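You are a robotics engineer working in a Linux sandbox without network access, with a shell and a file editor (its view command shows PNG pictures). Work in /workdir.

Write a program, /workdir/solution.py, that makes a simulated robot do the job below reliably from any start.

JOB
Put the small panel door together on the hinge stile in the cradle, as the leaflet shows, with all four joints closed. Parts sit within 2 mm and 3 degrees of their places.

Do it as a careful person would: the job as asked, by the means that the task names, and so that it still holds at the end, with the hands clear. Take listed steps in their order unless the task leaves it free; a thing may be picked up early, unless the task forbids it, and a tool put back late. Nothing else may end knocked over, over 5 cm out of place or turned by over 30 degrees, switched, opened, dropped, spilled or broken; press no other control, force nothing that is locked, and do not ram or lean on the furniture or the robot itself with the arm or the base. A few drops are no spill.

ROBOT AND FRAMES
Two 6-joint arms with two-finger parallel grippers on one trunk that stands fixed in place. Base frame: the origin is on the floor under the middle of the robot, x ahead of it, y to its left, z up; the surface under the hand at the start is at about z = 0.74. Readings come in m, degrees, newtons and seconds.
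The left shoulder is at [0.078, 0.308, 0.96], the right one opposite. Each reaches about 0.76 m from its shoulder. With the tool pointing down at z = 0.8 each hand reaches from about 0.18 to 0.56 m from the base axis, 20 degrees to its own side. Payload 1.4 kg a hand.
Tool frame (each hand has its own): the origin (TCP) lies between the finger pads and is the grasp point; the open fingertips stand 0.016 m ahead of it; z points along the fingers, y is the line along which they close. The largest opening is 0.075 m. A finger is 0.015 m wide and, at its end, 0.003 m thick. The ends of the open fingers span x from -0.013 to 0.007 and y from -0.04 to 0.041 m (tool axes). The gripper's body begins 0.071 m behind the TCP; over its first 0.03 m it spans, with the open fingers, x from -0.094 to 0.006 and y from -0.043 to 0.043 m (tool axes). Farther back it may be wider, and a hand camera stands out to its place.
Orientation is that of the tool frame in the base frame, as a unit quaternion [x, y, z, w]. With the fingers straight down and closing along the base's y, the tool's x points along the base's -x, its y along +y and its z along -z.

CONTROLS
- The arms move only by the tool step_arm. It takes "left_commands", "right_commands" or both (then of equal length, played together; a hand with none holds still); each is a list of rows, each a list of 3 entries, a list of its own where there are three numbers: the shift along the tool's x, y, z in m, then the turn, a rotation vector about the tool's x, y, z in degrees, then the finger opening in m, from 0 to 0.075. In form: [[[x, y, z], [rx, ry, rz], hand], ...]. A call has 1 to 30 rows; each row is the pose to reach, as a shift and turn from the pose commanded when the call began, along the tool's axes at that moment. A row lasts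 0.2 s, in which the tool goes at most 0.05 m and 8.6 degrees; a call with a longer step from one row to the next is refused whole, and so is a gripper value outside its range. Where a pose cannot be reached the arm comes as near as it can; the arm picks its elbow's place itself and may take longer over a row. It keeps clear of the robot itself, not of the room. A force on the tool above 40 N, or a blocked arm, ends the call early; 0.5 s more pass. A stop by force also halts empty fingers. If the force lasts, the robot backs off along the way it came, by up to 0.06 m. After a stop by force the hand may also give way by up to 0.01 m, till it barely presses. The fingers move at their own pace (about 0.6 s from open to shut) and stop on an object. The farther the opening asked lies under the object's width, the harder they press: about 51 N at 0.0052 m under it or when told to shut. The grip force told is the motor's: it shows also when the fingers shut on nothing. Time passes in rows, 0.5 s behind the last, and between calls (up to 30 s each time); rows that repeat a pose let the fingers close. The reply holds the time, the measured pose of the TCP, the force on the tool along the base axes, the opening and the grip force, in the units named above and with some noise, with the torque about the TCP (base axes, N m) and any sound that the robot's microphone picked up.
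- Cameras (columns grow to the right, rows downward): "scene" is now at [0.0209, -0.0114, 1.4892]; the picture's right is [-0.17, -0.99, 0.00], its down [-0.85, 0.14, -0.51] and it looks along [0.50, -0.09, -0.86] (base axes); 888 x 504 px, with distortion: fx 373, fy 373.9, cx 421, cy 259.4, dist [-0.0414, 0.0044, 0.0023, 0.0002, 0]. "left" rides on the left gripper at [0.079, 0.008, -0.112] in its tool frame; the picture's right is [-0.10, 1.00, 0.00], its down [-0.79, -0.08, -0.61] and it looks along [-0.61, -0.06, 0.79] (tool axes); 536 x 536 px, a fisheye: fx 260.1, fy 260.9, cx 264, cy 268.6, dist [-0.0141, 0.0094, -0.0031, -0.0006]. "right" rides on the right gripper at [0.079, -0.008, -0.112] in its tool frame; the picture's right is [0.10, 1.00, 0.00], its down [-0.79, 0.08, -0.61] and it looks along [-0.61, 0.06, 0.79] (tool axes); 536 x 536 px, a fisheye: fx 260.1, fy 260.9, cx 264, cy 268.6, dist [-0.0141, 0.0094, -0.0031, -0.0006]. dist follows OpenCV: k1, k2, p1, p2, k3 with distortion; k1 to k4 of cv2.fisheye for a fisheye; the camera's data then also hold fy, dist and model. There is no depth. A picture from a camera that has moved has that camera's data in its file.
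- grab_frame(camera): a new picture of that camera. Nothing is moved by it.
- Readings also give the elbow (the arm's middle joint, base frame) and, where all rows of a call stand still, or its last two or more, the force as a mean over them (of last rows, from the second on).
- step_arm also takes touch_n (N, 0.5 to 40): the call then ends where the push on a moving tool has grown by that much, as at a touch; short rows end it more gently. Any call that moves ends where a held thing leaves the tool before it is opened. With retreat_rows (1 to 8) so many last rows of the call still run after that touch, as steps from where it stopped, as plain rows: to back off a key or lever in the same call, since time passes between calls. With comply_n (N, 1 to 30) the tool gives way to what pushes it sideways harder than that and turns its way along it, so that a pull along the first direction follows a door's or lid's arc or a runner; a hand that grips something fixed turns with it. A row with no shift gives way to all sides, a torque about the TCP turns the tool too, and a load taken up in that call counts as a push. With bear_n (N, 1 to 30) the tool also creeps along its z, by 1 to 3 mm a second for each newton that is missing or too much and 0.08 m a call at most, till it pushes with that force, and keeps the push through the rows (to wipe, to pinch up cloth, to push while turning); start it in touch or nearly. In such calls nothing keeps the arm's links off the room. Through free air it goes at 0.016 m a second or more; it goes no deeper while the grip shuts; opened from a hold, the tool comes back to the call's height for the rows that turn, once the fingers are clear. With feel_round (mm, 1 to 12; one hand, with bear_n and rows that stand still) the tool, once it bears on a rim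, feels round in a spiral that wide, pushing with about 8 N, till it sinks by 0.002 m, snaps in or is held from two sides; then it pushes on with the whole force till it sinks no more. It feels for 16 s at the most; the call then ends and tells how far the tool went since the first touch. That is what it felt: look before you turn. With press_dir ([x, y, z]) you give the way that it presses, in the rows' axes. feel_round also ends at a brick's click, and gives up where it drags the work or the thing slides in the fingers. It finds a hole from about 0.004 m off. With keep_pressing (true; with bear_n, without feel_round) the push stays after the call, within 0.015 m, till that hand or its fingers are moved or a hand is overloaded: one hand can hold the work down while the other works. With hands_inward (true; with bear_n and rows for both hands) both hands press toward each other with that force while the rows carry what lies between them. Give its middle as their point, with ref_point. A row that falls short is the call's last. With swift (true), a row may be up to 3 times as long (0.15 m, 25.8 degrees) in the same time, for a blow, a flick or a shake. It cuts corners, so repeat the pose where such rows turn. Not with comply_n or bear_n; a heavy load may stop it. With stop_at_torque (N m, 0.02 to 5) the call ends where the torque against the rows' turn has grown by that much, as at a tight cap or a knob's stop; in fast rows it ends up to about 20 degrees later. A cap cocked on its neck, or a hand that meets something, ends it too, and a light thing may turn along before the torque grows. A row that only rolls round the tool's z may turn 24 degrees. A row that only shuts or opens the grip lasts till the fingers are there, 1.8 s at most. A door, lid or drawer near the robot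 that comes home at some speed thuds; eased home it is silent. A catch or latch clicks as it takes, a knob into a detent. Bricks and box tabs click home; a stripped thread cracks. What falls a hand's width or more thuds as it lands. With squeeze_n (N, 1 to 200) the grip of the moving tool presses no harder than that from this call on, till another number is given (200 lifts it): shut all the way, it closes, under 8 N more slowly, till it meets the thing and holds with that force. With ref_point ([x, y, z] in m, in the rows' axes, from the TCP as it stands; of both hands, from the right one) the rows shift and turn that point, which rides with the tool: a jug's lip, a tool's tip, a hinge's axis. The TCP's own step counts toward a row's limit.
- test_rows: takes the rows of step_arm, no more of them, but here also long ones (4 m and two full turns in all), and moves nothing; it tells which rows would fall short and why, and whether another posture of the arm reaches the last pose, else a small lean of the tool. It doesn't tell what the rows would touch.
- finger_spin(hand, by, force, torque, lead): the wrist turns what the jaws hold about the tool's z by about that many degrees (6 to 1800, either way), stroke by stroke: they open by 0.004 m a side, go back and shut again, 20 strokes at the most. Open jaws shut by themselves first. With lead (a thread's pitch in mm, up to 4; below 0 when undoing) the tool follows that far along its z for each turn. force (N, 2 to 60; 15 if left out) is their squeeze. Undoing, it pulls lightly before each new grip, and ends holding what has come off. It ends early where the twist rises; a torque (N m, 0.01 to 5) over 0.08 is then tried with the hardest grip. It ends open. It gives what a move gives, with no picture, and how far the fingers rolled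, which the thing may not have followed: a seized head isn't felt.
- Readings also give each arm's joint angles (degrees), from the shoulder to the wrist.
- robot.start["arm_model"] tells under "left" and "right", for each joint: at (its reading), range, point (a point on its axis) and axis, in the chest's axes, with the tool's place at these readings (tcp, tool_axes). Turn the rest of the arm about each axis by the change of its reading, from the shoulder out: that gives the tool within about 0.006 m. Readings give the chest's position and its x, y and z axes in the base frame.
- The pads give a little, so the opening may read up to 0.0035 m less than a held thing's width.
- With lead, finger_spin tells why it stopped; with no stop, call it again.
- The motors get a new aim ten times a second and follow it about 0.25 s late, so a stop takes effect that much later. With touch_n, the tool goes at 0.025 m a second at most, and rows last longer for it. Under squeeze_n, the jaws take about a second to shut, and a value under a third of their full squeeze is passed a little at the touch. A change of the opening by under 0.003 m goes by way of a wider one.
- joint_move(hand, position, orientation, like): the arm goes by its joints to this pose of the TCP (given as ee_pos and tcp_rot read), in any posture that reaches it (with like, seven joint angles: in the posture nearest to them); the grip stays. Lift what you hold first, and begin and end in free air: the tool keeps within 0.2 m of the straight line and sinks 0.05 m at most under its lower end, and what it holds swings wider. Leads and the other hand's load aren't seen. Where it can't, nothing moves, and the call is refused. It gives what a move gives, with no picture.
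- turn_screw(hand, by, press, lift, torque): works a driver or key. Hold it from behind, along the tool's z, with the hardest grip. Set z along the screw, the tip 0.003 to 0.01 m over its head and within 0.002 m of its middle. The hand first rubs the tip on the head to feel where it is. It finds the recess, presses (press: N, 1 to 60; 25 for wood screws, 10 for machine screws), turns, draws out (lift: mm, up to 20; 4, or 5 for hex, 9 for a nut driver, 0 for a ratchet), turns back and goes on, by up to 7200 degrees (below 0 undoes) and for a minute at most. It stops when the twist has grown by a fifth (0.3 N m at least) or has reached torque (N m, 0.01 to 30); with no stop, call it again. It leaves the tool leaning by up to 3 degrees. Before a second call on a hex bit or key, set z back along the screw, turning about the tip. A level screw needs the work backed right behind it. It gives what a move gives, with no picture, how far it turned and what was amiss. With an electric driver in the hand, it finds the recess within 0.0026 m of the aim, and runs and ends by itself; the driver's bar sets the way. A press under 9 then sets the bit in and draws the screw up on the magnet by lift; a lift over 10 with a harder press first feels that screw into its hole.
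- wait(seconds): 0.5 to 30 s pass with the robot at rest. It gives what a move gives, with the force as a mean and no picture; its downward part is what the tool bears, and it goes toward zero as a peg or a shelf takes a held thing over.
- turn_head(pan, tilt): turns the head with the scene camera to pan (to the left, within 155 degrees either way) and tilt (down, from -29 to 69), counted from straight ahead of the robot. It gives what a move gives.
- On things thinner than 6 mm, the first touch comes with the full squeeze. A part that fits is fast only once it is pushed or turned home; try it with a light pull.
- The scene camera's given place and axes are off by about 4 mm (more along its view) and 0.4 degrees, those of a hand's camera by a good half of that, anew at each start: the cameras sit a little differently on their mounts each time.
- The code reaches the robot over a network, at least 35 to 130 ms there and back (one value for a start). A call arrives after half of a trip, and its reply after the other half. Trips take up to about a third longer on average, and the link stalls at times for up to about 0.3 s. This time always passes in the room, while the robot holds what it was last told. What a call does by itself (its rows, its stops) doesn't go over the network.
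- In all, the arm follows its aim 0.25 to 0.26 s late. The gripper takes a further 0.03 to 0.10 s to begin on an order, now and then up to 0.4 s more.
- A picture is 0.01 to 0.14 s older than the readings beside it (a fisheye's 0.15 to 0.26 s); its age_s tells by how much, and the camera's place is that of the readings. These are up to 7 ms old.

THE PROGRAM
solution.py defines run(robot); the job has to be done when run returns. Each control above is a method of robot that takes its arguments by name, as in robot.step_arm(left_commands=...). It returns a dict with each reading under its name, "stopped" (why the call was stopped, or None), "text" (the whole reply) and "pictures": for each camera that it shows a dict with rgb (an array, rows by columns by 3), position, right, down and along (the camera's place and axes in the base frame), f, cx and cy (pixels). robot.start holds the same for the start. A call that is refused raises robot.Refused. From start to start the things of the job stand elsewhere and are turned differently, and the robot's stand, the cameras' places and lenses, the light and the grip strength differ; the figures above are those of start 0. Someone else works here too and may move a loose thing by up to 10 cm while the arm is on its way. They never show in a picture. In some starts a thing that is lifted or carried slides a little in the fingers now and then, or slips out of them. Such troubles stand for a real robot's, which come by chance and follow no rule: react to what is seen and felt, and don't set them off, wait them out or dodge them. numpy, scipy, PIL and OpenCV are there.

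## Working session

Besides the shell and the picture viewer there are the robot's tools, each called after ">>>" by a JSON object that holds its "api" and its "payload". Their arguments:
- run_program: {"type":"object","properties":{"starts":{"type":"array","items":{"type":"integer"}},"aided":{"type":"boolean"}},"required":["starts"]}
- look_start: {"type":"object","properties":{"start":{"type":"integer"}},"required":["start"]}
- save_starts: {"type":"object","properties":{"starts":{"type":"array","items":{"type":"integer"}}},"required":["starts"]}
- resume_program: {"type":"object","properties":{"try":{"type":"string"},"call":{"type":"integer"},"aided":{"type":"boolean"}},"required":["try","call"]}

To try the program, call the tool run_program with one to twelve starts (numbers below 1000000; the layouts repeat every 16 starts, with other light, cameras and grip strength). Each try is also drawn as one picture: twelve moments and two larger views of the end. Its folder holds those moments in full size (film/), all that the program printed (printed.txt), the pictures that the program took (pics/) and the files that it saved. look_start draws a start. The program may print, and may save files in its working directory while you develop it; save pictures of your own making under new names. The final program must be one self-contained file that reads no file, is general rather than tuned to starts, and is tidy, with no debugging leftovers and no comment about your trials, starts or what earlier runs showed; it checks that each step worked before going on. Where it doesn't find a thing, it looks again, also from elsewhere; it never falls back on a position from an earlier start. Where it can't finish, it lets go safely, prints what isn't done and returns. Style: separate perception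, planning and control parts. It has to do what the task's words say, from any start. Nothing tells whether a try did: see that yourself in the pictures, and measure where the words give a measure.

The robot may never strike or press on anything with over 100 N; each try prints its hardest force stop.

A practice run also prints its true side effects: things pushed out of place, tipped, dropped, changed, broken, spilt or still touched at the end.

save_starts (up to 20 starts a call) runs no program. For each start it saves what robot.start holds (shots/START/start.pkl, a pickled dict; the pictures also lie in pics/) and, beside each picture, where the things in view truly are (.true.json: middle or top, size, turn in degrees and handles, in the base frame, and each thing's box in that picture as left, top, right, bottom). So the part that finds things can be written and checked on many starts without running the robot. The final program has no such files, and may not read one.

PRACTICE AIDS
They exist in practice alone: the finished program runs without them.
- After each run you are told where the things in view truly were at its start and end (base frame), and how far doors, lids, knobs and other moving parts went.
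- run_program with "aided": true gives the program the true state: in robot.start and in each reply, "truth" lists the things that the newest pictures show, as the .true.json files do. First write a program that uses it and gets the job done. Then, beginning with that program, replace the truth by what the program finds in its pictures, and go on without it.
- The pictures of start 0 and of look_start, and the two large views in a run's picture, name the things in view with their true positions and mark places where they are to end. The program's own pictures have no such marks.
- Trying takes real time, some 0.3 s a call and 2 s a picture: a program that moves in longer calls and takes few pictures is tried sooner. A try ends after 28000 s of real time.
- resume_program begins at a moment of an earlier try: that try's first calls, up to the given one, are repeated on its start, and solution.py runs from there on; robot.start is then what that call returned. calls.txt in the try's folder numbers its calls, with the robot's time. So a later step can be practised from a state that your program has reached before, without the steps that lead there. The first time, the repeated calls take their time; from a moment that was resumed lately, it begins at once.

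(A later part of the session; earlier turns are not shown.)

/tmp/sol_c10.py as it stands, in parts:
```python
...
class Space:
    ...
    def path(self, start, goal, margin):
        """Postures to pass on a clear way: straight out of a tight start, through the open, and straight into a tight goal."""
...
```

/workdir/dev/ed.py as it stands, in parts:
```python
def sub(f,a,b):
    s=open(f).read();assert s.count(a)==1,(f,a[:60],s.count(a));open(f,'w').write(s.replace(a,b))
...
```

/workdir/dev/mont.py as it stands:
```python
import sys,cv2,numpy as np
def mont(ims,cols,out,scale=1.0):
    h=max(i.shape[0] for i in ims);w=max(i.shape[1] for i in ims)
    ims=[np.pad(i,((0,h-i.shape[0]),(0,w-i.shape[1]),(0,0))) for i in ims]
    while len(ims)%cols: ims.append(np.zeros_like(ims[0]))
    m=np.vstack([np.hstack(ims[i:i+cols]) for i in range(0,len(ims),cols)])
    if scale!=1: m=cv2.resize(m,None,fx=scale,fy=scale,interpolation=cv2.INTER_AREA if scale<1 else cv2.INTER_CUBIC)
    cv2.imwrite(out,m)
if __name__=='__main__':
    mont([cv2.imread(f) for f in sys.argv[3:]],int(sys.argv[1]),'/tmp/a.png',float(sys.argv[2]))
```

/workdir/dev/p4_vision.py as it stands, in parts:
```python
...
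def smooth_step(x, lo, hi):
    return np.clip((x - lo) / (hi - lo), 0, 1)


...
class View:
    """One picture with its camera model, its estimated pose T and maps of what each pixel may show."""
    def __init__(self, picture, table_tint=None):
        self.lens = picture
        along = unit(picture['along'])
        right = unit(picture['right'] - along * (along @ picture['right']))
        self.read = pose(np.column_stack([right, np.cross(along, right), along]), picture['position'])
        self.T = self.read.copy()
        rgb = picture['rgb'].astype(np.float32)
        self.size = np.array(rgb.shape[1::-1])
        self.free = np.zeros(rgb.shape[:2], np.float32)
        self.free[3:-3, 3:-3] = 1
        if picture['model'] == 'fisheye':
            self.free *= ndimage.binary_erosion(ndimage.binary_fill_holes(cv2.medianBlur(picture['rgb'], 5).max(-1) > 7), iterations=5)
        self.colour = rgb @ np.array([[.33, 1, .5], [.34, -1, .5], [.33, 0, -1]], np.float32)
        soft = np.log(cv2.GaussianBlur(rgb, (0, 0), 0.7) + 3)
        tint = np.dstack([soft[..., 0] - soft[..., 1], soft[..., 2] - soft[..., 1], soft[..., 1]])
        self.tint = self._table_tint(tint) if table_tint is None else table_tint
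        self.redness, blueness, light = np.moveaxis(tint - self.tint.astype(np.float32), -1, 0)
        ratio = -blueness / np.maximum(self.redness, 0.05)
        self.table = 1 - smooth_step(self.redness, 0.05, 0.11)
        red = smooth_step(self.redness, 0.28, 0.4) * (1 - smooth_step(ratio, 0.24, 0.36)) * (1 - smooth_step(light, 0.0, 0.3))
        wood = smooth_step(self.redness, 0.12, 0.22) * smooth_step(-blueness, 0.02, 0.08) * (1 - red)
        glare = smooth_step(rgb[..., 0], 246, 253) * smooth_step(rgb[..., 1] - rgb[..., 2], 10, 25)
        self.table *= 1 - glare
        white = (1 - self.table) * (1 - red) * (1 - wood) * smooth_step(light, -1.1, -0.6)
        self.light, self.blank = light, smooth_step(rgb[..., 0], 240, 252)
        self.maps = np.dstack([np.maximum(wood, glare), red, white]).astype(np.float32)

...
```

```bash
cd /workdir/dev; cat p9_job.py; cat q3.py q4.py pics.py surveytest.py dv.py
```

```text
# ======================================================================================================
# The job
# ======================================================================================================

class Job:
    """Decides what to do next from what is seen, until the door is together."""

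    HEAD_POSES = [(0, 56), (25, 52), (-25, 52), (0, 66), (0, 42)]
    ROUNDS, SETBACKS = 60, 20
    CLOSED, SURE = 1.3 * MM, 3.0

    def __init__(self, robot):
        self.robot, self.arms = robot, {side: Arm(robot, side) for side in SIDES}
        self.sight = Sight(robot, self.arms)
        self.hands, self.head, self.retries = Hands(self.arms, self.sight), None, 0
        self.failures = Trouble, robot.Refused, ValueError  # A fit or a plan with nothing to go on ends in a ValueError.
        globals()['JOB'] = self  #D

    def survey(self):
        """Finds all things, from the head if it can, else with the hands' cameras."""
        sight, free = self.sight, [arm for arm in self.arms.values() if not arm.load]
        for arm in free:
            self.hands.park(arm)
        for head in self.HEAD_POSES:
            if head != self.head:
                self.robot.turn_head(pan=head[0], tilt=head[1])
                self.head = head
            sight.take_stock([sight.overview()])
            if not sight.missing():
                return
        if sight.named('cradle') and len(free) == 2:
            for spot in itertools.product((0.62, 0.4), (0, 0.25, -0.25), [TABLE_Z]):
                area = spot + np.array(list(itertools.product((-0.1, 0.1), (-0.1, 0.1), [0])))
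                with contextlib.suppress(Trouble):
                    sight.take_stock(self.hands.peek(free, area, lambda eyes: 4 * directions(eyes - spot)[:, 2], (0.25, 0.35), room=0.08).views)
                if not sight.missing():
                    return
        raise Trouble(f'cannot find the {" and the ".join(sight.missing())}')

    def calibrate(self, arm):
        """Looks at the cradle from three sides to learn how the arm differs from its readings."""
        cradle, s = self.sight.named('cradle'), SIDES[arm.side]
        for direction in ([-1, 0.5 * s, 2.5], [-0.3, 1.2 * s, 1], [-1, -0.1 * s, 0.6]):
            self.hands.peek([arm], cradle.corners, lambda eyes: 4 * directions(eyes - cradle.T[:3, 3]) @ unit(direction), (0.2, 0.33))

    def find_anew(self, part):
        """Looks at the spot from two sides and finds the part's pose afresh."""
        middle, views = part.T[:3, 3], [self.sight.scene]
        for side in (1, -1):
            slant = unit(UP + 0.8 * side * unit(np.cross(UP, part.T[:3, part.shape.bounds[1].argmax()]) + 1e-3 * EX))
            fit = self.hands.peek(self.arms.values(), part.corners, lambda eyes: 4 * directions(eyes - middle) @ slant, (0.17, 0.26), room=0.03)
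            views = fit.views + views
        found = self.sight.discover(part.name, views, (middle, 0.12))
        if found is None:
            raise Trouble(f'the {part.name} was lost from sight')
        found.doubtful = False
        return found

    def find_groove(self, part):
        """Looks at a part's narrow faces until it is clear which is grooved. Returns whether it lies as it was thought to."""
        for face in (1, -1) * (part.shape in GROOVE_AXES):
            normal, middle = face * part.groove_frame[:3, 0], apply(part.groove_frame, 0.0235 * face * EX)
            if normal[2] > -0.5 and abs(part.groove) < self.SURE:
                targets = apply(part.groove_frame, [(0.0235 * face, 0, z) for z in np.linspace(-0.05, 0.05, 9)])
                fit = self.hands.peek(self.arms.values(), targets, lambda eyes: 0.9 * (eyes - middle) @ normal / ((eyes - middle) ** 2).sum(1),
                                      (0.11, 0.2), [part])
                if not self.sight.confirms(part, fit):
                    return False
        return True

    def inspect(self, part):
        """Looks closely at a loose part until its stance and its grooved side are clear."""
        try:
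            if part.doubtful or not self.find_groove(part):
                part = self.find_anew(part)
                self.find_groove(part)
        except Trouble:
            self.sight.forget(part.name)
            raise
        part.face_groove()
        if part.shape is not PANEL: note('groove', part.name, round(part.groove, 1), 'true', true_groove(self, part))  #D

    def next_task(self):
        """The parts that may go in next, their seats, and the later parts that are in the door too early, topmost first."""
        cradle, task, above = self.sight.named('cradle').T, ([], [], {}), {}
        for shape, ends in ((STILE, (0,)), (PANEL, (0,)), (RAIL, (-1, 1))):
            loose, seats, entered = [body for body in self.sight.bodies + self.sight.loads() if body.shape is shape], [], {}
            for seat in (Seat.in_door(shape, cradle, end) for end in ends):
                part = next((part for part in loose if part in self.sight.bodies and seat.holds(part.T, seat.top - 8 * MM)), None)
                if part:
                    loose.remove(part)
                    entered[part] = seat
                else:
                    seats.append(seat)
            proud = [part for part, seat in entered.items() if shape is not STILE and not seat.holds(part.T)]
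            if proud and not above and not self.sight.loads():
                task = proud[:1], [entered[proud[0]].rest_of_way(proud[0].T)], {}
            elif seats:
                task = loose, seats, above
            above = {**above, **entered}
        return task

    def calibrations(self):
        for arm in self.arms.values():
            arm.calibration.correct()
        return {side: arm.calibration for side, arm in self.arms.items()}

    def planner(self, part, seats):
        holder = next(((arm.side, Grip(inv(arm.load.T), arm.girth, 0)) for arm in self.arms.values() if arm.load), None)
        return Planner(self.calibrations(), self.sight.bench, self.sight.besides(part), part, seats, holder, self.hands.mishaps)

    def close_joints(self):
        """Measures how high each end of the plain stile stands over its place, and presses it home where it is proud."""
        stile, cradle = self.sight.named('stile'), self.sight.named('cradle')
        seat, middle = Seat.in_door(STILE, cradle.T), apply(cradle.T, 0.06 * UP)
        targets, front = apply(cradle.T, list(itertools.product((-0.14, 0.14), [-0.01], (-0.02, 0.15)))), unit(0.35 * UP - cradle.T[:3, 1])
        for force in (8, 12, 16, 20, 0):
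            stile.cov = spread([8, 4, 12], [4, 7, 3], cradle.T) if stile.doubtful else spread([1.5, 1.5, 3], 1.2)
            fit = self.hands.peek(self.arms.values(), targets, lambda eyes: 5 * directions(eyes - middle) @ front, (0.18, 0.26), [stile])
            heights = seat.offsets(stile.T)[:, 2]
            note('JOINTS', heights / MM, fit.support(stile), tru(self.hands, stile))  #D
            stile.doubtful = not self.sight.confirms(stile, fit)
            if stile.doubtful or not seat.holds(stile.T, seat.top - 8 * MM):
                raise Trouble('the stile is not seen in its place on top of the door')
            if heights.max() < self.CLOSED:
                return
            if force:
                spot = apply(stile.T @ inv(seat.nearest(stile.T)) @ seat.home, [0.09 * (2 * heights.argmax() - 1), 0, 0.0225])
                self.hands.press(*pressing(self.calibrations(), self.sight.bench, self.sight.bodies, spot), force)
        raise Trouble(f'a joint is still open by {heights.max() / MM:.1f} mm')

    def put_down(self, part, rise=RISE):
        steps = self.planner(part, []).put_down(rise)
        if not steps:
            raise Trouble(f'there is no place to put the {part.name} down')
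        self.hands.follow(part, steps)

    def advance(self):
        """Brings one part to its place, or a step nearer to it. Returns whether the door is together."""
        self.survey()
        for arm in reversed(self.arms.values()):
            if len(arm.calibration.postures) < 2 and not self.sight.loads():
                self.calibrate(arm)
        for part in self.sight.bodies + [arm.load for arm in self.arms.values() if arm.load]:
            part.face_groove()
        held = next(iter(self.sight.loads()), None)
        parts, seats, in_the_way = self.next_task()
        if parts and not held and not seats[0].entered:
            for part in parts:
                self.inspect(part)
            parts, seats, in_the_way = self.next_task()
        if not parts and not held:
            self.close_joints()
            return True
        if held:
            self.retries += 1
            wanted = self.retries % 3 and not in_the_way and any(part.name == held.name for part in parts)
            steps = wanted and self.planner(held, seats).plan().steps
            note('HOLDING', held.name, bool(steps))  #D
            self.hands.follow(held, steps) if steps else self.put_down(held)
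            return False
        self.retries = 0
        for part, seat in in_the_way.items():
            note('TAKING OUT', part.name)  #D
            self.put_down(part, seat.top + 5 * MM)
            return False
        parts = [part for part in parts if not lies_under(part, self.sight.besides(part))] or parts
        plans = [(self.planner(part, seats).plan(), part) for part in parts]
        plans = [(plan, part) for plan, part in plans if plan.steps]
        if not plans:
            parts[0].doubtful = True
            raise Trouble(f'found no way to bring the {parts[0].name} to its place')
        plan, part = min(plans, key=lambda option: option[0].merit)
        note('PLAN', part.name, say(plan, part, self.sight.named('cradle').T))  #D
        self.hands.follow(part, plan.steps)
        checkpoint(self, f'done{_calls()}')  #D
        return False

    def recover(self):
        """Gets the hands clear after a step went wrong."""
        for arm in sorted(self.arms.values(), key=lambda arm: bool(arm.load)):
            arm.synchronise()
            with contextlib.suppress(*self.failures):
                self.hands.withdraw(arm)
                if arm.load:
                    self.hands.look_over(arm)

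    def attempt(self):
        """Works on until the door is together or too much has gone wrong. Returns whether it is together."""
        setbacks = 0
        for _ in range(self.ROUNDS):
            try:
                if self.advance():
                    return True
            except self.failures as trouble:
                note('TROUBLE', trouble)  #D
                print(f'Setback: {trouble}.')
                self.recover()
                setbacks += 1
                if setbacks > 7: return False  #D
                if setbacks > self.SETBACKS:
                    break
        return False

    def retire(self):
        """Leaves whatever is still in a hand on the bench, and takes the hands away."""
        for load in self.sight.loads():
            try:
                self.put_down(load)
            except self.failures:
                self.recover()
        for arm in self.arms.values():
            with contextlib.suppress(*self.failures):
                if arm.load:
                    self.hands.set_down_here(arm)
                self.hands.park(arm)

    def left_undone(self):
        if not self.sight.named('cradle'):
            return 'the cradle was not found, so nothing is fitted'
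        seats = [Seat.in_door(shape, self.sight.named('cradle').T, end) for shape, end in ((RAIL, -1), (RAIL, 1), (PANEL, 0), (STILE, 0))]
        loose = [name for name in ('rail 1', 'rail 2', 'panel', 'stile')
                 if not (part := self.sight.named(name)) or not any(seat.holds(part.T) for seat in seats)]
        return f'not in place: {", ".join(loose)}' if loose else 'the joints were not seen to be closed'

    def work(self):
        for arm in self.arms.values():
            arm.synchronise()
            with contextlib.suppress(*self.failures):
                arm.play([PARKED])
        done = self.attempt()
        self.retire()
        print('The door is together and its joints are closed.' if done else f'The door is not finished; {self.left_undone()}.')


def run(robot):
    Job(robot).work()
from pics import *
import os
run='033_start260'
names=sorted(n[:-4] for n in os.listdir(f'/workdir/runs/{run}/pics') if n.endswith('png'))
def get(n):
    c=n.split('_')[1];first=next(x for x in names if x.split('_')[1]==c);v=View(pic(run,n),View(pic(run,first)).tint)
    if c!='scene': v.cover([v.image_of(apply(inv(camera_mount(c)),wire(h))) for h in hand_outline(0)],3)
    return v
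job=state('034_start260','done287' if False else sorted((f[6:-4] for f in os.listdir('/workdir/runs/034_start260') if f.startswith('state_done')),key=lambda s:int(s[4:]))[-1])
S=job.sight;st=S.named('stile');rest=S.named('panel rest');st.T=rest.T@pose(None,SLOTS[STILE])
known=S.besides(st)
for scene,hand in (('434_scene',('443_right','440_right')),('449_scene',()),('451_scene',()),('457_scene',())):
    vs=[get(n) for n in (*hand,scene)]
    for v in vs:
        if v.lens['model']=='fisheye': align(v,spread(15,3),[v],S._landmarks(),[])
        else: Fit([v],S._landmarks()).loosen(v,spread(4,.4)).solve()
        f=Fit([v],S._landmarks()).loosen(v,spread(4,.4)).solve();print('  view',f.support(),f.support(st),agreement(v,st,S.bodies),'rate',Clues(v,known,S.bench).rate(STILE,st.T[None]))
    for k in range(2):
        b=find('stile',STILE,vs,known,S.bench,(st.T[:3,3],.12) if hand else None)
        print(scene,hand,b and (np.round(b.dbg,2),difference(b.T,st.T)[:3]*1e3,b.T[2,:3]))
v=get('437_right');align(v,spread(15,3),[v],S._landmarks(),[]);f=Fit([v],S._landmarks()).loosen(v,spread(4,.4)).solve();print(f.support(st),agreement(v,st,S.bodies))
from dv import *
import os
out=[]
for d in sorted(glob.glob('../runs/02[3-7]_*')+glob.glob('../runs/03[0-4]_*')):
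    if not os.path.exists(d+'/log.pkl'): continue
    L=pickle.load(open(d+'/log.pkl','rb'));first={}
    P=[(c,p) for n,k,r in L if n=='grab_frame' for c,p in r.get('pictures',{}).items()]
    row=[]
    for cam in ('scene','left','right'):
        ps=[p for c,p in P if c==cam][:3]
        if not ps: continue
        v=View(ps[0]);rgb=ps[0]['rgb'].astype(np.float32);soft=np.log(cv2.GaussianBlur(rgb,(0,0),.7)+3)
        t=np.dstack([soft[...,0]-soft[...,1],soft[...,2]-soft[...,1],soft[...,1]])-v.tint
        top=np.percentile(rgb[...,0],99.9)
        m=(rgb[...,0]>.93*top)&(v.free>0)
        h=np.histogram(t[m][:,1],[-1,-.08,-.05,-.02,0,.02,.04,.06,.09,1])[0]
        row.append(f'{cam[0]} {top:.0f} L{np.median(t[m][:,2]):.2f} '+''.join(str(min(9,int(np.ceil(10*x/h.sum()-.1)))) for x in h))
    print(d[8:],' | '.join(row))
import sys;sys.path.insert(0,'/workdir/dev')
from dv import *
def pic(run,name):
    d=f'/workdir/runs/{run}/pics/{name}';p=json.load(open(d+'.json'));p['rgb']=cv2.imread(d+'.png')[...,::-1].copy()
    for k in ('position','right','down','along'): p[k]=np.array(p[k])
    return p
if __name__=='__main__':
    import os
    names=sorted(n[:-4] for n in os.listdir('/workdir/runs/033_start260/pics') if n.endswith('png'))
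    ims=[]
    for n in sys.argv[1:]:
        first=next(x for x in names if x.split('_')[1]==n.split('_')[1])
        v=View(pic('033_start260',n),View(pic('033_start260',first)).tint)
        a=v.lens['rgb'][...,::-1];b=(v.maps[...,[2,0,1]]*255).astype(np.uint8)
        if 'scene' in n: a,b=(cv2.resize(x[130:380,380:760],None,fx=1.41,fy=1.41) for x in (a,b))
        ims.append(np.vstack([cv2.resize(x,(400,400 if 'scene' not in n else 263)) for x in (a,b)]+[np.zeros((274,400,3),np.uint8)]*('scene' in n)))
    cv2.imwrite('/tmp/a.jpg',np.hstack(ims))
from dv import *
import dv
dv.note=lambda *a:None
NAMES={'door rail':'rail','plywood panel':'panel','plain stile':'stile','rail rest':'rail rest','panel rest':'panel rest','hinge stile':'cradle'}
def one(tag):
    L=getlog(tag);i=next(i for i,(n,k,r) in enumerate(L) if n=='grab_frame' and k['camera']=='scene')
    last=[r for n,k,r in L[:i] if 'left_ee_pos' in r][-1]
    class R: start=last;grab_frame=staticmethod(lambda camera:L[i][2])
    s=Sight(R,{side:Arm(R,side) for side in SIDES});s.take_stock([s.overview()])
    T=L[i][2].get('truth',[]);T=T if isinstance(T,list) else T['things'];out=[]
    for t in T:
        if t['name'] in NAMES:
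            d=[np.linalg.norm((b.T[:3,3]-t['centre'])[:2]) for b in s.bodies if b.name.startswith(NAMES[t['name']]) and ('rest' in b.name)==('rest' in t['name'])]
            if min(d,default=1)>.013: out.append(f"{t['name']} {min(d,default=1)*1e3:.0f}")
    print(tag,s.missing(),out,[b.name for b in s.bodies if b.doubtful and b.shape is RAIL],flush=True)
for d in sorted(glob.glob('/workdir/runs/'+sys.argv[1])): one(os.path.basename(d))
import glob,os,pickle,sys,json,time
_d=os.path.dirname(os.path.abspath(__file__))
for _f in sorted(glob.glob(_d+'/p[0-9]*_*.py')): exec(compile(open(_f).read(),_f,'exec'))
from mont import mont
np.set_printoptions(precision=2,suppress=True,linewidth=170)
exec(open(_d+'/d_show.py').read())
def frames(run,cam=None):
    L=pickle.load(open(glob.glob(f'{_d}/../runs/{run}*/log.pkl')[0],'rb'));last=None;out=[]
    for n,kw,r in L:
        if 'left_ee_pos' in r: last=r
        for c,p in r.get('pictures',{}).items():
            if cam in (None,c): out.append((c,p,last,kw))
    return out
def mkview(c,p,last):
    v=View(p);v.side=None if c=='scene' else c
    if v.side:
        v.q=joints(c,v.read@inv(camera_mount(c)))
        v.cover([v.image_of(apply(inv(camera_mount(c)),wire(h))) for h in hand_outline(last[c+'_grip_width'])],3)
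    return v
def armcov(v,deg=2.):
    J=jacobian(v.side,v.q,v.T[:3,3]);return J@np.diag((np.array([.5,.5,.5,1,1,1])*deg*DEG)**2)@J.T+spread(2,.3)
def localize(v,bodies,cov,others=()):
    T0=v.T.copy();best=None
    for T in search(v,cov,[v],bodies,others):
        v.T=T;f=Fit([v],bodies,others).loosen(v,cov,T0).solve();s=f.support()
        if best is None or s[0]*s[1]>best[0]: best=(s[0]*s[1],v.T,s,f)
    v.T=best[1];return best[2]
def dims(fits,shape,fixed,names=None):
    """joint solve of plane offsets of a shape"""
    planes=sorted({(k,round(p[k]*1000,2)) for p,q,n1,n2,c in shape.lines for k in range(3) if p[k]==q[k]})
    P=len(planes);H=np.eye(P)*1e4;g=np.zeros(P)
    for f in fits:
        n=6*len(f.nodes);A=np.zeros((n+P,n+P));b=np.zeros(n+P);A[:n,:n]=np.linalg.inv(f.cov)-f.seen
        for e in f.edges:
            pts,gap,w=e.residuals(1.2);sl=e.gradient(pts);J=np.zeros((len(pts),n+P))
            for node,sg in ((e.body,1),(e.view,-1)):
                if node in f.nodes: J[:,f._columns(node)]=sg*np.hstack([sl,np.cross(pts-node.T[:3,3],sl)])
            if e.body.shape is shape:
                loc=sl@e.body.T[:3,:3]
                for j,(k,c) in enumerate(planes):
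                    m=(np.abs(e.local[:,k]*1000-c)<1e-3)&(shape.along[e.index,k]==0);J[m,n+j]=loc[m,k]
            A+=(J.T*w)@J/.36;b+=(J.T*w)@gap/.36
        K=A[n:,:n]@np.linalg.inv(A[:n,:n]);H+=A[n:,n:]-K@A[:n,n:];g+=b[n:]-K@b[:n]
    for j,p in enumerate(planes):
        if p in fixed: H[j,j]+=1e12
    C=np.linalg.inv(H);d=C@g
    print('  '.join(f"{'xyz'[k]}{c:g}:{c+x*1e3:.2f}({s*1e3:.2f})" for (k,c),x,s in zip(planes,d,np.sqrt(np.diag(C)))))
def Y(yaw,p): return pose(rot(UP*yaw*DEG),p)
def truth(i):
    T={}
    for c in ['scene','left','right']:
        for t in json.load(open(f'{_d}/../shots/{i}/pics/000_{c}.true.json'))['things']: T[(t['name'],tuple(t['centre']))]=t
    B={};rails=[]
    for t in T.values():
        n,c=t['name'],np.array(t['centre'])
        if n=='hinge stile': B['cradle']=Body('cradle',CRADLE,Y(t['yaw'],[*c[:2],.797]))
        elif n=='door rail': rails.append(t)
        else:
            k,sh={'plywood panel':('panel',PANEL),'plain stile':('stile',STILE),'rail rest':('rail rest',RAIL_REST),'panel rest':('panel rest',PANEL_REST)}[n];B[k]=Body(k,sh,Y(t['yaw'],c))
    if 'cradle' not in B: B['cradle']=Body('cradle',CRADLE,Y(-90,{3:[.55,-.01,.797],9:[.55,.04,.797]}[i]))
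    return B,rails

def rundir(tag):
    return sorted(glob.glob(f'{_d}/../runs/*{tag}'))[-1]
def getlog(tag): return pickle.load(open(rundir(tag)+'/log.pkl','rb'))

class _Dummy:
    Refused=type('Refused',(Exception,),{})
def state(tag,label):
    return restore(_Dummy(),tag,label)
```

```bash
cd /workdir/dev; cat p2_parts.py; python pics.py 434_scene 437_right 440_right 443_right
```

```text
# ======================================================================================================
# The parts and their shapes
# ======================================================================================================

TABLE_Z = 0.74
WOOD, RED, WHITE = range(3)


def box(x, y, z):
    """Two corners from three ranges in mm; a single number stands for a range symmetric about zero."""
    return np.array([(-r, r) if np.isscalar(r) else r for r in (x, y, z)], float).T * MM


class Shape:
    """Blocks with slots cut out of them, kept as solid boxes and as sample points on edges and faces."""

    def __init__(self, blocks, slots=(), materials=None):
        self.blocks = np.array(blocks)
        self.slots = np.array(slots).reshape(-1, 2, 3)
        self.materials = np.array(materials or [WOOD] * len(blocks))
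        self.bounds = np.array([self.blocks[:, 0].min(0), self.blocks[:, 1].max(0)])
        self.corners = np.array([list(itertools.product(*block.T)) for block in self.blocks])
        grid = [np.unique(np.concatenate([self.blocks, self.slots])[:, :, k].round(7)) for k in range(3)]
        middles = np.stack(np.meshgrid(*[(g[1:] + g[:-1]) / 2 for g in grid], indexing='ij'), -1)
        solid = self._within(self.blocks, middles).any(-1) & ~self._within(self.slots, middles).any(-1)
        self.boxes = self._merge(grid, solid.copy())
        self.lines = list(self._lines(grid, np.pad(solid, 1)))
        self._sample_edges()
        self._sample_faces()

    @staticmethod
    def _within(boxes, points):
        return ((points[..., None, :] > boxes[:, 0]) & (points[..., None, :] < boxes[:, 1])).all(-1)

    @staticmethod
    def _merge(grid, solid):
        boxes = []
        while solid.any():
            lo = np.argwhere(solid)[0]
            hi = lo + 1
            for k in range(3):
                while hi[k] < solid.shape[k]:
                    more = hi + np.eye(3, dtype=int)[k]
                    if not solid[tuple(map(slice, lo, more))].all():
                        break
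                    hi = more
            solid[tuple(map(slice, lo, hi))] = False
            boxes.append([[grid[k][c[k]] for k in range(3)] for c in (lo, hi)])
        return np.array(boxes)

    @staticmethod
    def _lines(grid, solid):
        """Yields each edge as its two ends, the normals of its two faces and whether it is convex."""
        axis = np.eye(3)
        for k in range(3):
            a, b = (k + 1) % 3, (k + 2) % 3
            cells = np.transpose(solid, (a, b, k))
            for i, j in itertools.product(range(len(grid[a])), range(len(grid[b]))):
                base, start = axis[a] * grid[a][i] + axis[b] * grid[b][j], 0
                for around, run in itertools.groupby(map(tuple, cells[i:i + 2, j:j + 2, 1:-1].reshape(4, -1).T)):
                    end = start + len(list(run))
                    if sum(around) in (1, 3):
                        convex = sum(around) == 1
                        odd, s = around.index(convex), 1 if convex else -1
                        yield (base + axis[k] * grid[k][start], base + axis[k] * grid[k][end],
                               s * axis[a] * (1 - 2 * (odd // 2)), s * axis[b] * (1 - 2 * (odd % 2)), convex)
                    start = end

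    def _material_at(self, point):
        return self.materials[self._within(self.blocks, point).argmax()]

    def _sample_edges(self):
        rows, e = [], 0.2 * MM
        for number, (p, q, n1, n2, convex) in enumerate(self.lines):
            middle, length = (p + q) / 2, np.linalg.norm(q - p)
            if convex:
                slotted = [self._within(self.slots, middle + e * (a - b)).any()
                           and self._within(self.blocks, middle + e * (a - b)).any() for a, b in ((n1, n2), (n2, n1))]
                if all(slotted):
                    continue
                dark = n1 * slotted[0] + n2 * slotted[1]
                material = self._material_at(middle - e * (n1 + n2))
            else:
                first, second = self._material_at(middle + e * (n1 - n2)), self._material_at(middle + e * (n2 - n1))
                if first == second:
                    continue
                dark, material = np.zeros(3), min(first, second)
                if first != material:
                    n1, n2 = n2, n1
            count = max(1, int((length - 2 * MM) / (1.5 * MM)))
            for i in range(count):
                s = 0.5 + (i - (count - 1) / 2) * 1.5 * MM / length
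                rows.append([*(p + s * (q - p)), *unit(q - p), *n1, *n2, *dark, convex, material, number, i - count // 2])
        rows = np.array(rows)
        self.points, self.along, self.n1, self.n2, self.dark = (rows[:, 3 * i:3 * i + 3] for i in range(5))
        self.convex = rows[:, 15] > 0
        self.material, self.line, self.order = rows[:, 16:].astype(int).T

    def _sample_faces(self):
        rows = []
        for (lo, hi), material in zip(self.blocks, self.materials):
            ticks = [np.linspace(a, b, 2 * max(1, round((b - a) / (9 * MM))) + 1)[1::2] for a, b in zip(lo, hi)]
            for k, side in itertools.product(range(3), (0, 1)):
                normal = np.eye(3)[k] * (2 * side - 1)
                face = ticks[:k] + [[(lo, hi)[side][k]]] + ticks[k + 1:]
                rows += [[*p, *normal, material] for p in itertools.product(*face)]
        rows = np.array(rows)
        outside = ~self._within(self.blocks, rows[:, :3] + 0.1 * MM * rows[:, 3:6]).any(-1)
        rows = rows[outside & ~self._within(self.slots, rows[:, :3] - 0.1 * MM * rows[:, 3:6]).any(-1)]
        rows = np.random.default_rng(0).permutation(rows)[:300]
        self.skin, self.skin_normal, self.skin_material = rows[:, :3], rows[:, 3:6], rows[:, 6].astype(int)


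CRADLE = Shape([box(165, 40, (-57, -23)), box(140, 9.5, (-23, 0))], [box(132.3, 3.4, (-8, 1))], [RED, WOOD])
RAIL = Shape([box(22.5, 9.5, 55), box(14.5, 3.1, 76.8)], [box((14.5, 23), 3.4, 56)])
PANEL = Shape([box(102, 3, 62)], materials=[WHITE])
STILE = Shape([box(140, 9.5, 22.5)], [box(132.3, 3.4, (-23, -14.5))])
RAIL_REST = Shape([box(45, 75, 15)], [box(16.5, (36, 44), (-8, 16)), box(16.5, (-44, -36), (-8, 16))])
PANEL_REST = Shape([box(60, 75, 15)], [box(61, (36, 44), (-7, 16)), box(61, (-50.5, -29.5), (3, 16))])
FULL_REST = Shape([box(60, 75, 15), box(102, (37, 43), (-7, 117)), box(140, (-49.5, -30.5), (3, 48))], materials=[WOOD, WHITE, WOOD])
SLOTS = {PANEL: np.array([0, 40, 55]) * MM, STILE: np.array([0, -40, 25.5]) * MM}
HOMES = {RAIL: [pose(None, [-0.1175, 0, 0.055]), pose(rot(UP * np.pi), [0.1175, 0, 0.055])],
         PANEL: [pose(None, 0.055 * UP)], STILE: [pose(None, 0.1325 * UP)]}  # Places in the door, in the cradle's frame.
GROOVE_AXES = {RAIL: np.eye(3), STILE: rot(EY * np.pi / 2)}  # x points out of the grooved face, z runs along the groove.
LEAFLET = Shape([box(213, 1, (-50, 255))], materials=[WHITE])
LEAFLET_STAND = Shape([box(213, (-1, 70), (-50, 255))], materials=[WHITE])
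THINGS = {'cradle': CRADLE, 'leaflet': LEAFLET, 'panel rest': PANEL_REST, 'rail rest': RAIL_REST,
          'panel': PANEL, 'stile': STILE, 'rail 1': RAIL, 'rail 2': RAIL}


def stance(shape, roll=0, pitch=0, lift=0, spin=0):
    """The pose of a shape on the bench, turned about its own y by spin, about z by roll and then about the base's x by pitch."""
    R = rot(EX * pitch * DEG) @ rot(UP * roll * DEG) @ rot(EY * spin * DEG)
    return pose(R, UP * (TABLE_Z + lift * MM - (shape.corners @ R[2]).min()))


STANCES = {CRADLE: [stance(CRADLE)], RAIL_REST: [stance(RAIL_REST)], PANEL_REST: [stance(PANEL_REST)],
           FULL_REST: [stance(FULL_REST)], LEAFLET: [stance(LEAFLET, pitch=-31)],
           RAIL: [stance(RAIL, 0, 90), stance(RAIL, 90, 90), stance(RAIL), stance(RAIL, 0, 90, 19), stance(RAIL, 0, 90, 32),
                  stance(RAIL, 90, 72)] + [stance(RAIL, 0, pitch) for pitch in (58, 68, 78)],
           PANEL: [stance(PANEL, lift=8), stance(PANEL, 0, 90), stance(PANEL, 0, 90, 30)]
           + [stance(PANEL, 0, pitch, spin=spin) for pitch in (30, 58, 76) for spin in (0, 40, 90, 140)],
           STILE: [stance(STILE, lift=18), stance(STILE), stance(STILE, 0, 90), stance(STILE, 0, 90, 20), stance(STILE, 0, 90, 32),
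                   stance(STILE, 0, 50), stance(STILE, 0, 78, spin=90), stance(STILE, spin=12), stance(STILE, 0, 60, spin=25)]}


class Body:
    """A thing with its estimated pose and the covariance of that.

    A seated part is anchored to its place. Of a rail or stile, groove is the evidence that its groove is on the side assumed.
    """

    def __init__(self, name, shape, T, cov=None):
        self.name, self.shape, self.T = name, shape, T
        self.cov = spread(3, 2) if cov is None else cov
        self.groove, self.doubtful, self.anchor = 0.0, False, None

    def at(self, T):
        moved = Body(self.name, self.shape, T, self.cov)
        moved.groove = self.groove
        return moved

    @property
    def groove_frame(self):
        return self.T @ pose(GROOVE_AXES[self.shape])

    def face_groove(self):
        """Turns the part's frame round if the groove was seen on its other side."""
        if self.groove < 0:
            self.T, self.groove, self.anchor = self.T @ pose(rot(GROOVE_AXES[self.shape][:, 2] * np.pi)), -self.groove, None

    @property
    def corners(self):
        return apply(self.T, self.shape.corners.reshape(-1, 3))

    def _local(self, points):
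        back = inv(self.T).astype(np.float32)
        return back[:3, :3] @ np.reshape(points, (-1, 3)).astype(np.float32, copy=False).T + back[:3, 3:]

    def distance(self, points):
        """Signed distance of each point from the outline, with the slots taken as filled."""
        local, nearest = self._local(points), np.inf
        for lo, hi in self.shape.blocks[..., None].astype(np.float32):
            d = np.maximum(lo - local, local - hi)
            nearest = np.minimum(nearest, np.sqrt((np.maximum(d, 0) ** 2).sum(0)) + np.minimum(d.max(0), 0))
        return nearest.reshape(points.shape[:-1])

    def hides(self, eye, points):
        """Which of the points lie behind solid wood as seen from the eye."""
        eye = self._local(eye)
        ray = self._local(points) - eye
        ray = np.where(np.abs(ray) < 1e-9, 1e-9, ray)
        a, b = (self.shape.boxes[..., None].swapaxes(0, 1).astype(np.float32) - eye) / ray
        enter, leave = np.minimum(a, b).max(1), np.maximum(a, b).min(1)
        return ((enter < leave) & (enter < 1) & (leave > 0)).any(0)
```

View /tmp/a.jpg

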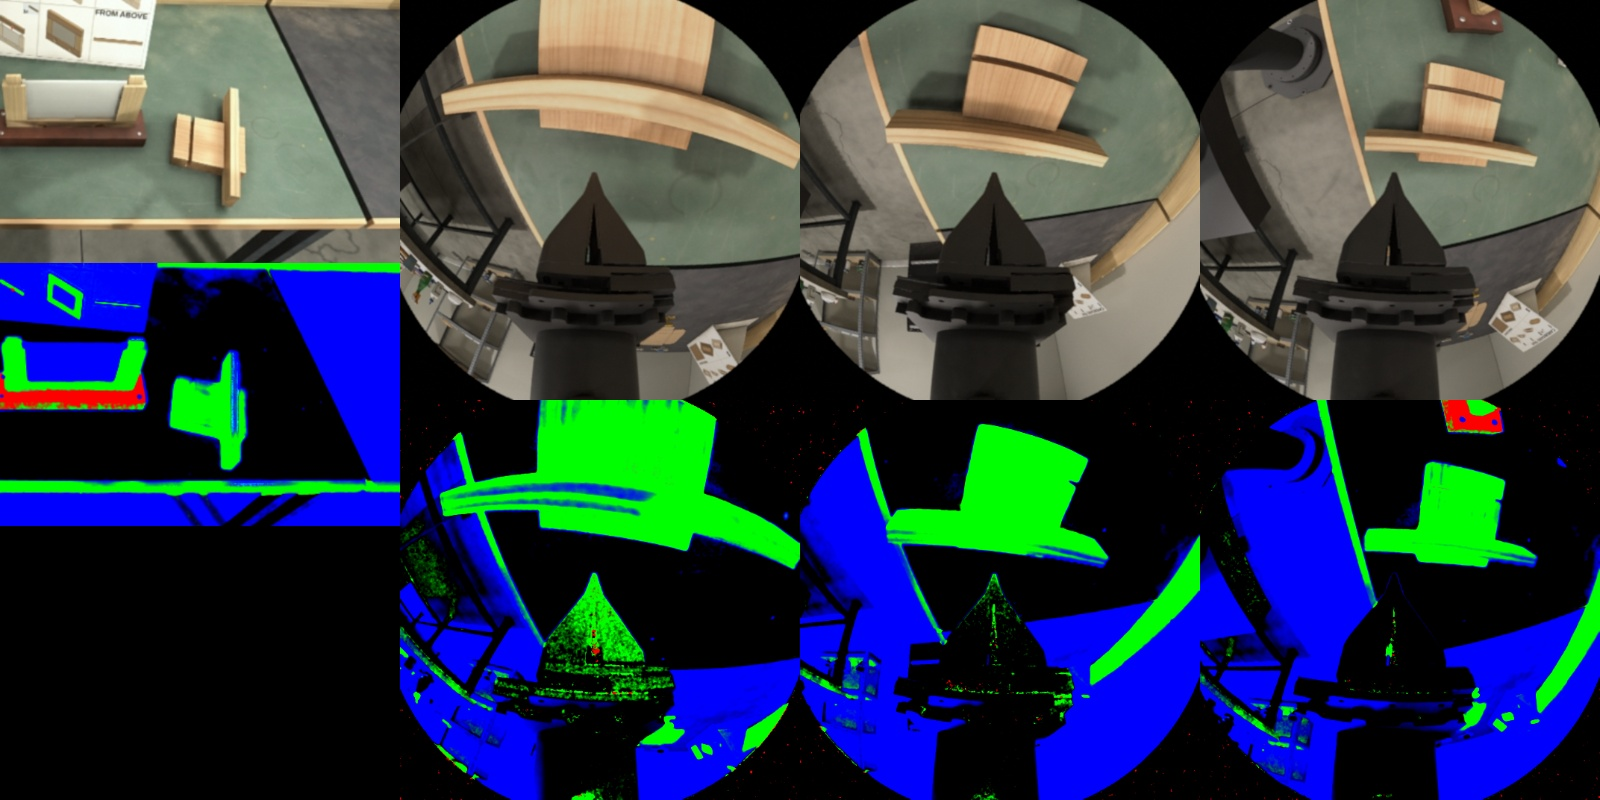

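```bash
cd /workdir/dev; cat ed.py; cat > q5.py <<'E'
from dv import *
import os
rows=[]
for d in sorted(glob.glob('../runs/02[3-9]_*')+glob.glob('../runs/03[0-4]_*')):
    if not os.path.exists(d+'/log.pkl'): continue
    L=pickle.load(open(d+'/log.pkl','rb'));tints={}
    P=[(c,p) for n,k,r in L if n=='grab_frame' for c,p in r.get('pictures',{}).items()]
    for i,(c,p) in enumerate(P):
        if c in tints and i%5: continue
        v=View(p,tints.get(c));tints[c]=v.tint
        rgb=p['rgb'].astype(np.float32);soft=np.log(cv2.GaussianBlur(rgb,(0,0),.7)+3)
        t=np.dstack([soft[...,0]-soft[...,1],soft[...,2]-soft[...,1],soft[...,1]])-v.tint
        g=smooth_step(t[...,2],.2,.35)*smooth_step(t[...,0],.08,.13)*smooth_step(-t[...,1],-.005,.03)*v.free
        ch=np.maximum(g-v.maps[...,0],0)
        rows.append((float(ch.sum()),d[8:],i,c,p['rgb'],ch.astype(np.float16)))
    rows=sorted(rows,key=lambda r:-r[0])
    keep=[];seen={}
    for r in rows:
        if seen.get(r[1],0)<1: keep.append(r);seen[r[1]]=1
    rows=keep[:16]
ims=[]
for s,d,i,c,rgb,ch in rows:
    a=rgb[...,::-1].copy();ch=ch.astype(np.float32)[...,None];a=(a*(1-ch)+ch*np.array([255,0,255])).astype(np.uint8)
    a=cv2.resize(a,(400,400));cv2.putText(a,f'{d} {i} {s:.0f}',(5,15),0,.5,(0,255,255),1);ims.append(a)
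cv2.imwrite('/tmp/a.jpg',np.vstack([np.hstack(ims[i:i+4]) for i in range(0,16,4)]))
E
time python q5.py
```

```text
def sub(f,a,b):
    s=open(f).read();assert s.count(a)==1,(f,a[:60],s.count(a));open(f,'w').write(s.replace(a,b))
def cut(f,a,b,new):
    """replace from a up to (not incl.) b; b None = to the end"""
    s=open(f).read();assert s.count(a)==1,(f,a,s.count(a));i=s.index(a);j=len(s) if b is None else s.index(b,i+1);open(f,'w').write(s[:i]+new+s[j:])
real	3m26.596s
user	2m57.276s
sys	0m9.276s
```

View /tmp/a.jpg

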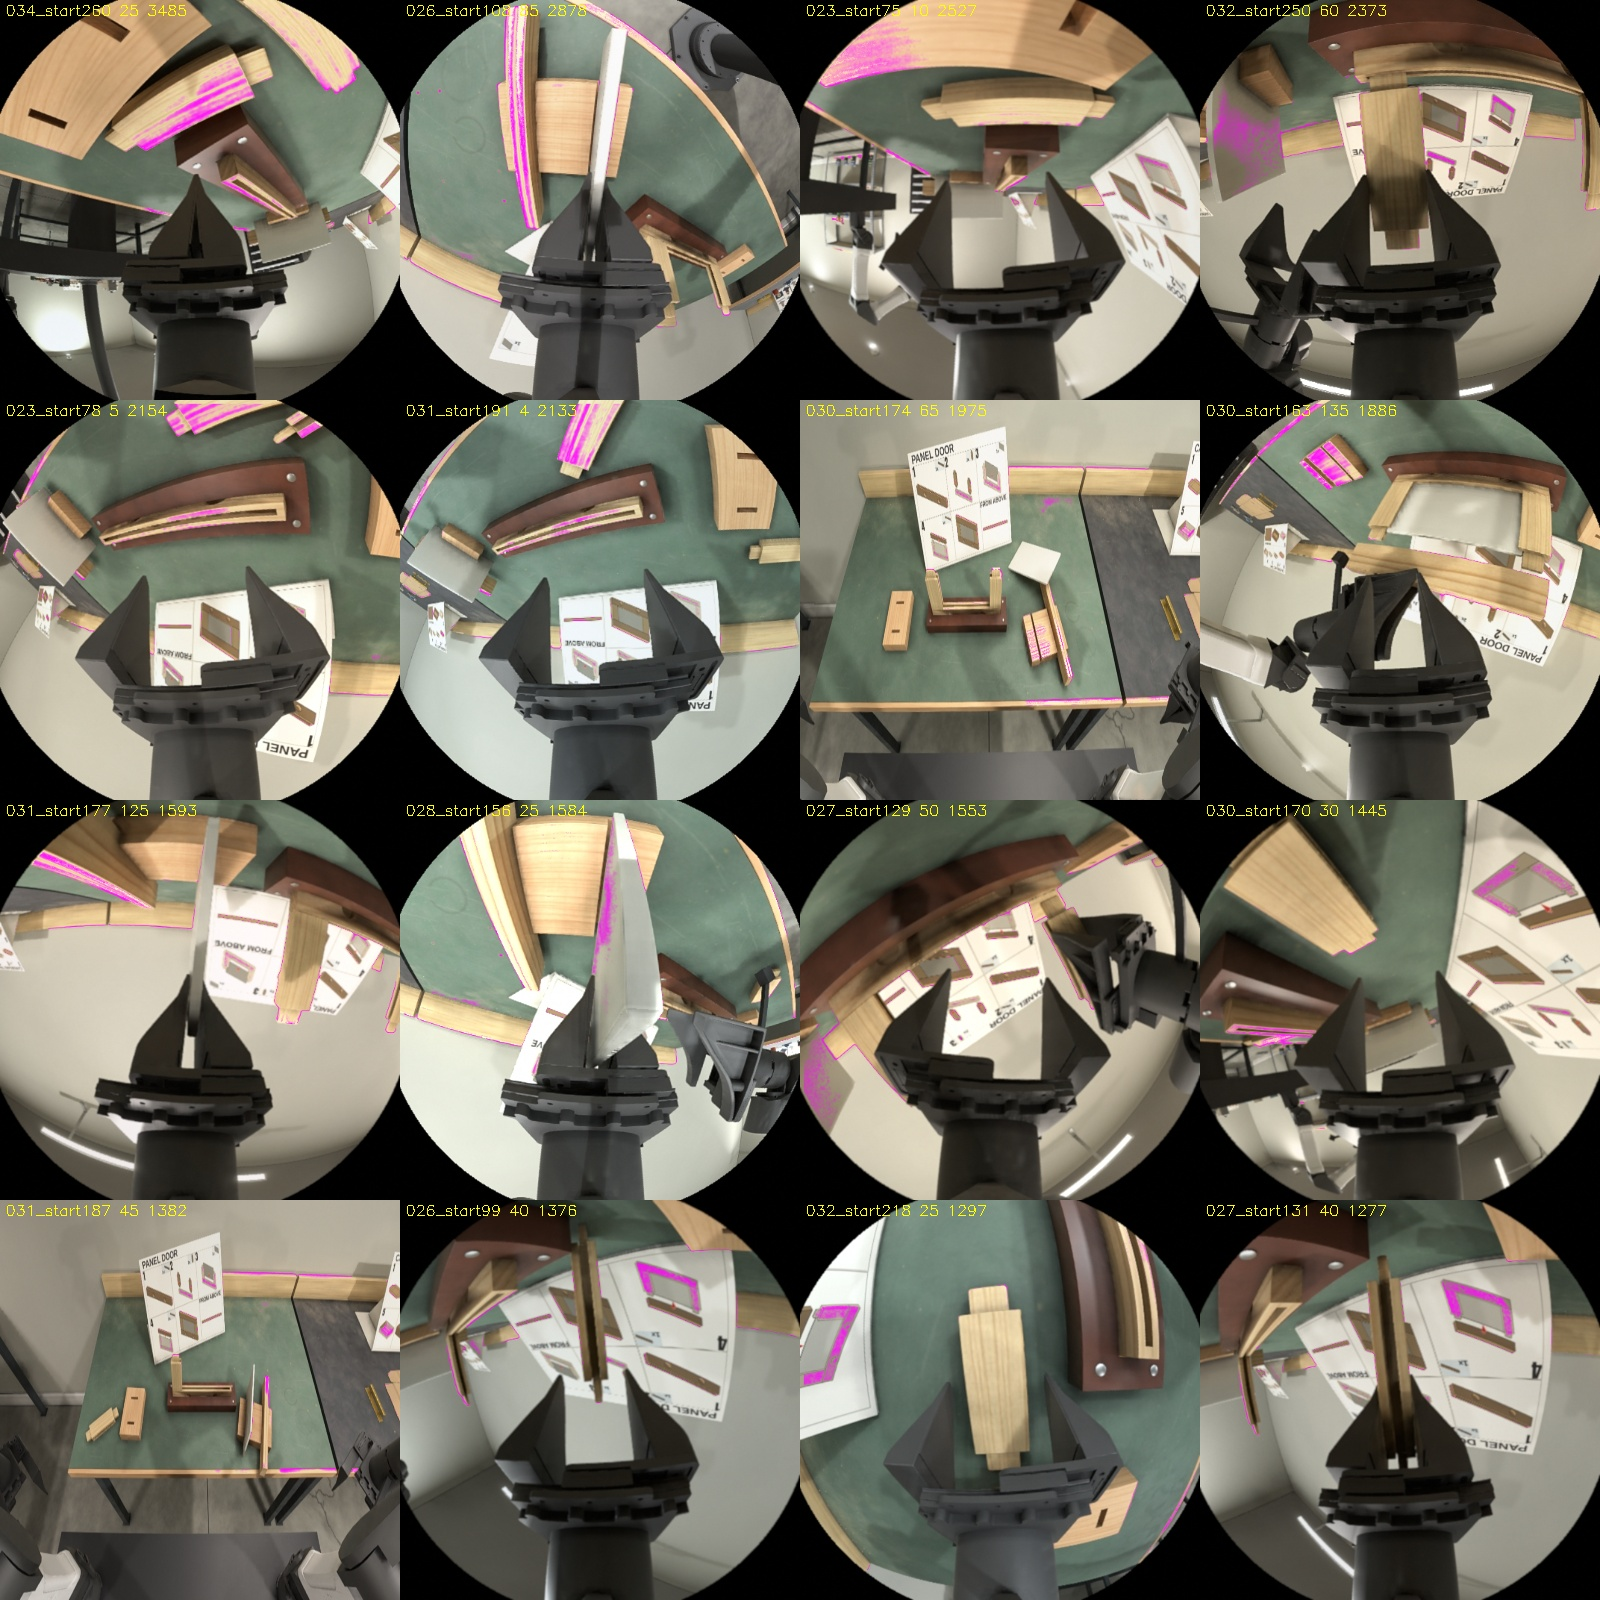

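```bash
cd /workdir/dev; (python surveytest.py '03[0-2]_*' > /tmp/sv_old.txt 2>&1; echo done >> /tmp/sv_old.txt) & 
sleep 8
python - <<'E'
from ed import *
sub('p4_vision.py',"""        glare = smooth_step(rgb[..., 0], 246, 253) * smooth_step(rgb[..., 1] - rgb[..., 2], 10, 25)
""","""        glare = np.maximum(smooth_step(rgb[..., 0], 246, 253) * smooth_step(rgb[..., 1] - rgb[..., 2], 10, 25),
                           smooth_step(light, 0.3, 0.45) * smooth_step(-blueness, 0, 0.03) * (1 - self.table))
""")
E
python q3.py; nproc
```

```text
  view (np.float64(0.5426314625804016), np.int64(296)) (np.float64(0.5052989632123963), np.int64(105)) 1.0 rate [0.29]
  view (np.float64(0.5435754152007997), np.int64(398)) (np.float64(0.4695242967831403), np.int64(139)) 1.0 rate [0.38]
  view (np.float64(0.6002654700704169), np.int64(347)) (np.float64(0.3509288736699298), np.int64(46)) 0.9891455769538879 rate [0.26]
434_scene ('443_right', '440_right') (array([  0.33,   0.46, 292.  ,   0.67]), array([-0.12,  0.13,  0.37]), array([0.  , 0.01, 1.  ]))
434_scene ('443_right', '440_right') (array([  0.33,   0.47, 292.  ,   0.67]), array([-0.12,  0.13,  0.36]), array([0.  , 0.01, 1.  ]))
  view (np.float64(0.596281351633927), np.int64(347)) (np.float64(0.3536326909100745), np.int64(46)) 0.9946969747543335 rate [0.26]
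449_scene () (array([ 0.28,  0.49, 46.  ,  0.68]), array([-1.46,  1.25,  2.99]), array([-0.  , -0.01,  1.  ]))
449_scene () (array([ 0.31,  0.45, 44.  ,  0.68]), array([  8.91,  -9.42, -17.24]), array([-0.01, -0.  ,  1.  ]))
  view (np.float64(0.5821274006151003), np.int64(415)) (np.float64(0.3165582020397563), np.int64(57)) 1.0 rate [0.29]
451_scene () (array([ 0.34,  0.52, 58.  ,  0.73]), array([0.03, 0.06, 0.65]), array([-0.,  0.,  1.]))
451_scene () (array([ 0.31,  0.52, 58.  ,  0.76]), array([-2.22,  2.23,  4.22]), array([-0.01, -0.01,  1.  ]))
  view (np.float64(0.5923447102501358), np.int64(362)) (np.float64(0.36749847921764617), np.int64(51)) 1.0 rate [0.26]
457_scene () (array([ 0.32,  0.49, 48.  ,  0.72]), array([  7.94,  -8.8 , -17.22]), array([-0., -0.,  1.]))
457_scene () (array([ 0.31,  0.54, 52.  ,  0.78]), array([-2.33,  2.3 ,  4.54]), array([0.  , 0.01, 1.  ]))
(np.float64(0.45055416830149114), np.int64(210)) 1.0
2
```

```bash
cd /workdir/dev; diff p4_vision.py bak/f1/p4_vision.py; diff p6_survey.py bak/f1/p6_survey.py; cat /tmp/sv_old.txt; ps aux | grep -c surveytest
```

```text
42,43c42
<         glare = np.maximum(smooth_step(rgb[..., 0], 246, 253) * smooth_step(rgb[..., 1] - rgb[..., 2], 10, 25),
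<                            smooth_step(light, 0.3, 0.45) * smooth_step(-blueness, 0, 0.03) * (1 - self.table))
---
>         glare = smooth_step(rgb[..., 0], 246, 253) * smooth_step(rgb[..., 1] - rgb[..., 2], 10, 25)
030_start161 [] [] ['rail 2']
030_start163 [] [] ['rail 2']
030_start166 [] [] ['rail 1', 'rail 2']
030_start170 [] ['door rail 14'] ['rail 1', 'rail 2']
030_start172 [] [] ['rail 2']
030_start174 [] [] []
031_start177 [] [] ['rail 2']
031_start180 [] [] ['rail 2']
031_start181 [] [] []
031_start183 [] [] []
031_start184 [] ['door rail 14'] ['rail 2']
031_start185 [] [] []
031_start186 [] [] ['rail 2']
031_start187 [] [] []
031_start188 [] ['door rail 13', 'door rail 17', 'plywood panel 14', 'plain stile 14', 'panel rest 14'] ['rail 2']
031_start191 [] [] []
031_start204 [] ['door rail 13'] ['rail 2']
031_start216 [] [] ['rail 2']
032_start218 [] [] ['rail 2']
032_start220 [] [] ['rail 2']
032_start234 [] [] ['rail 2']
032_start250 [] [] ['rail 2']
done
1
```

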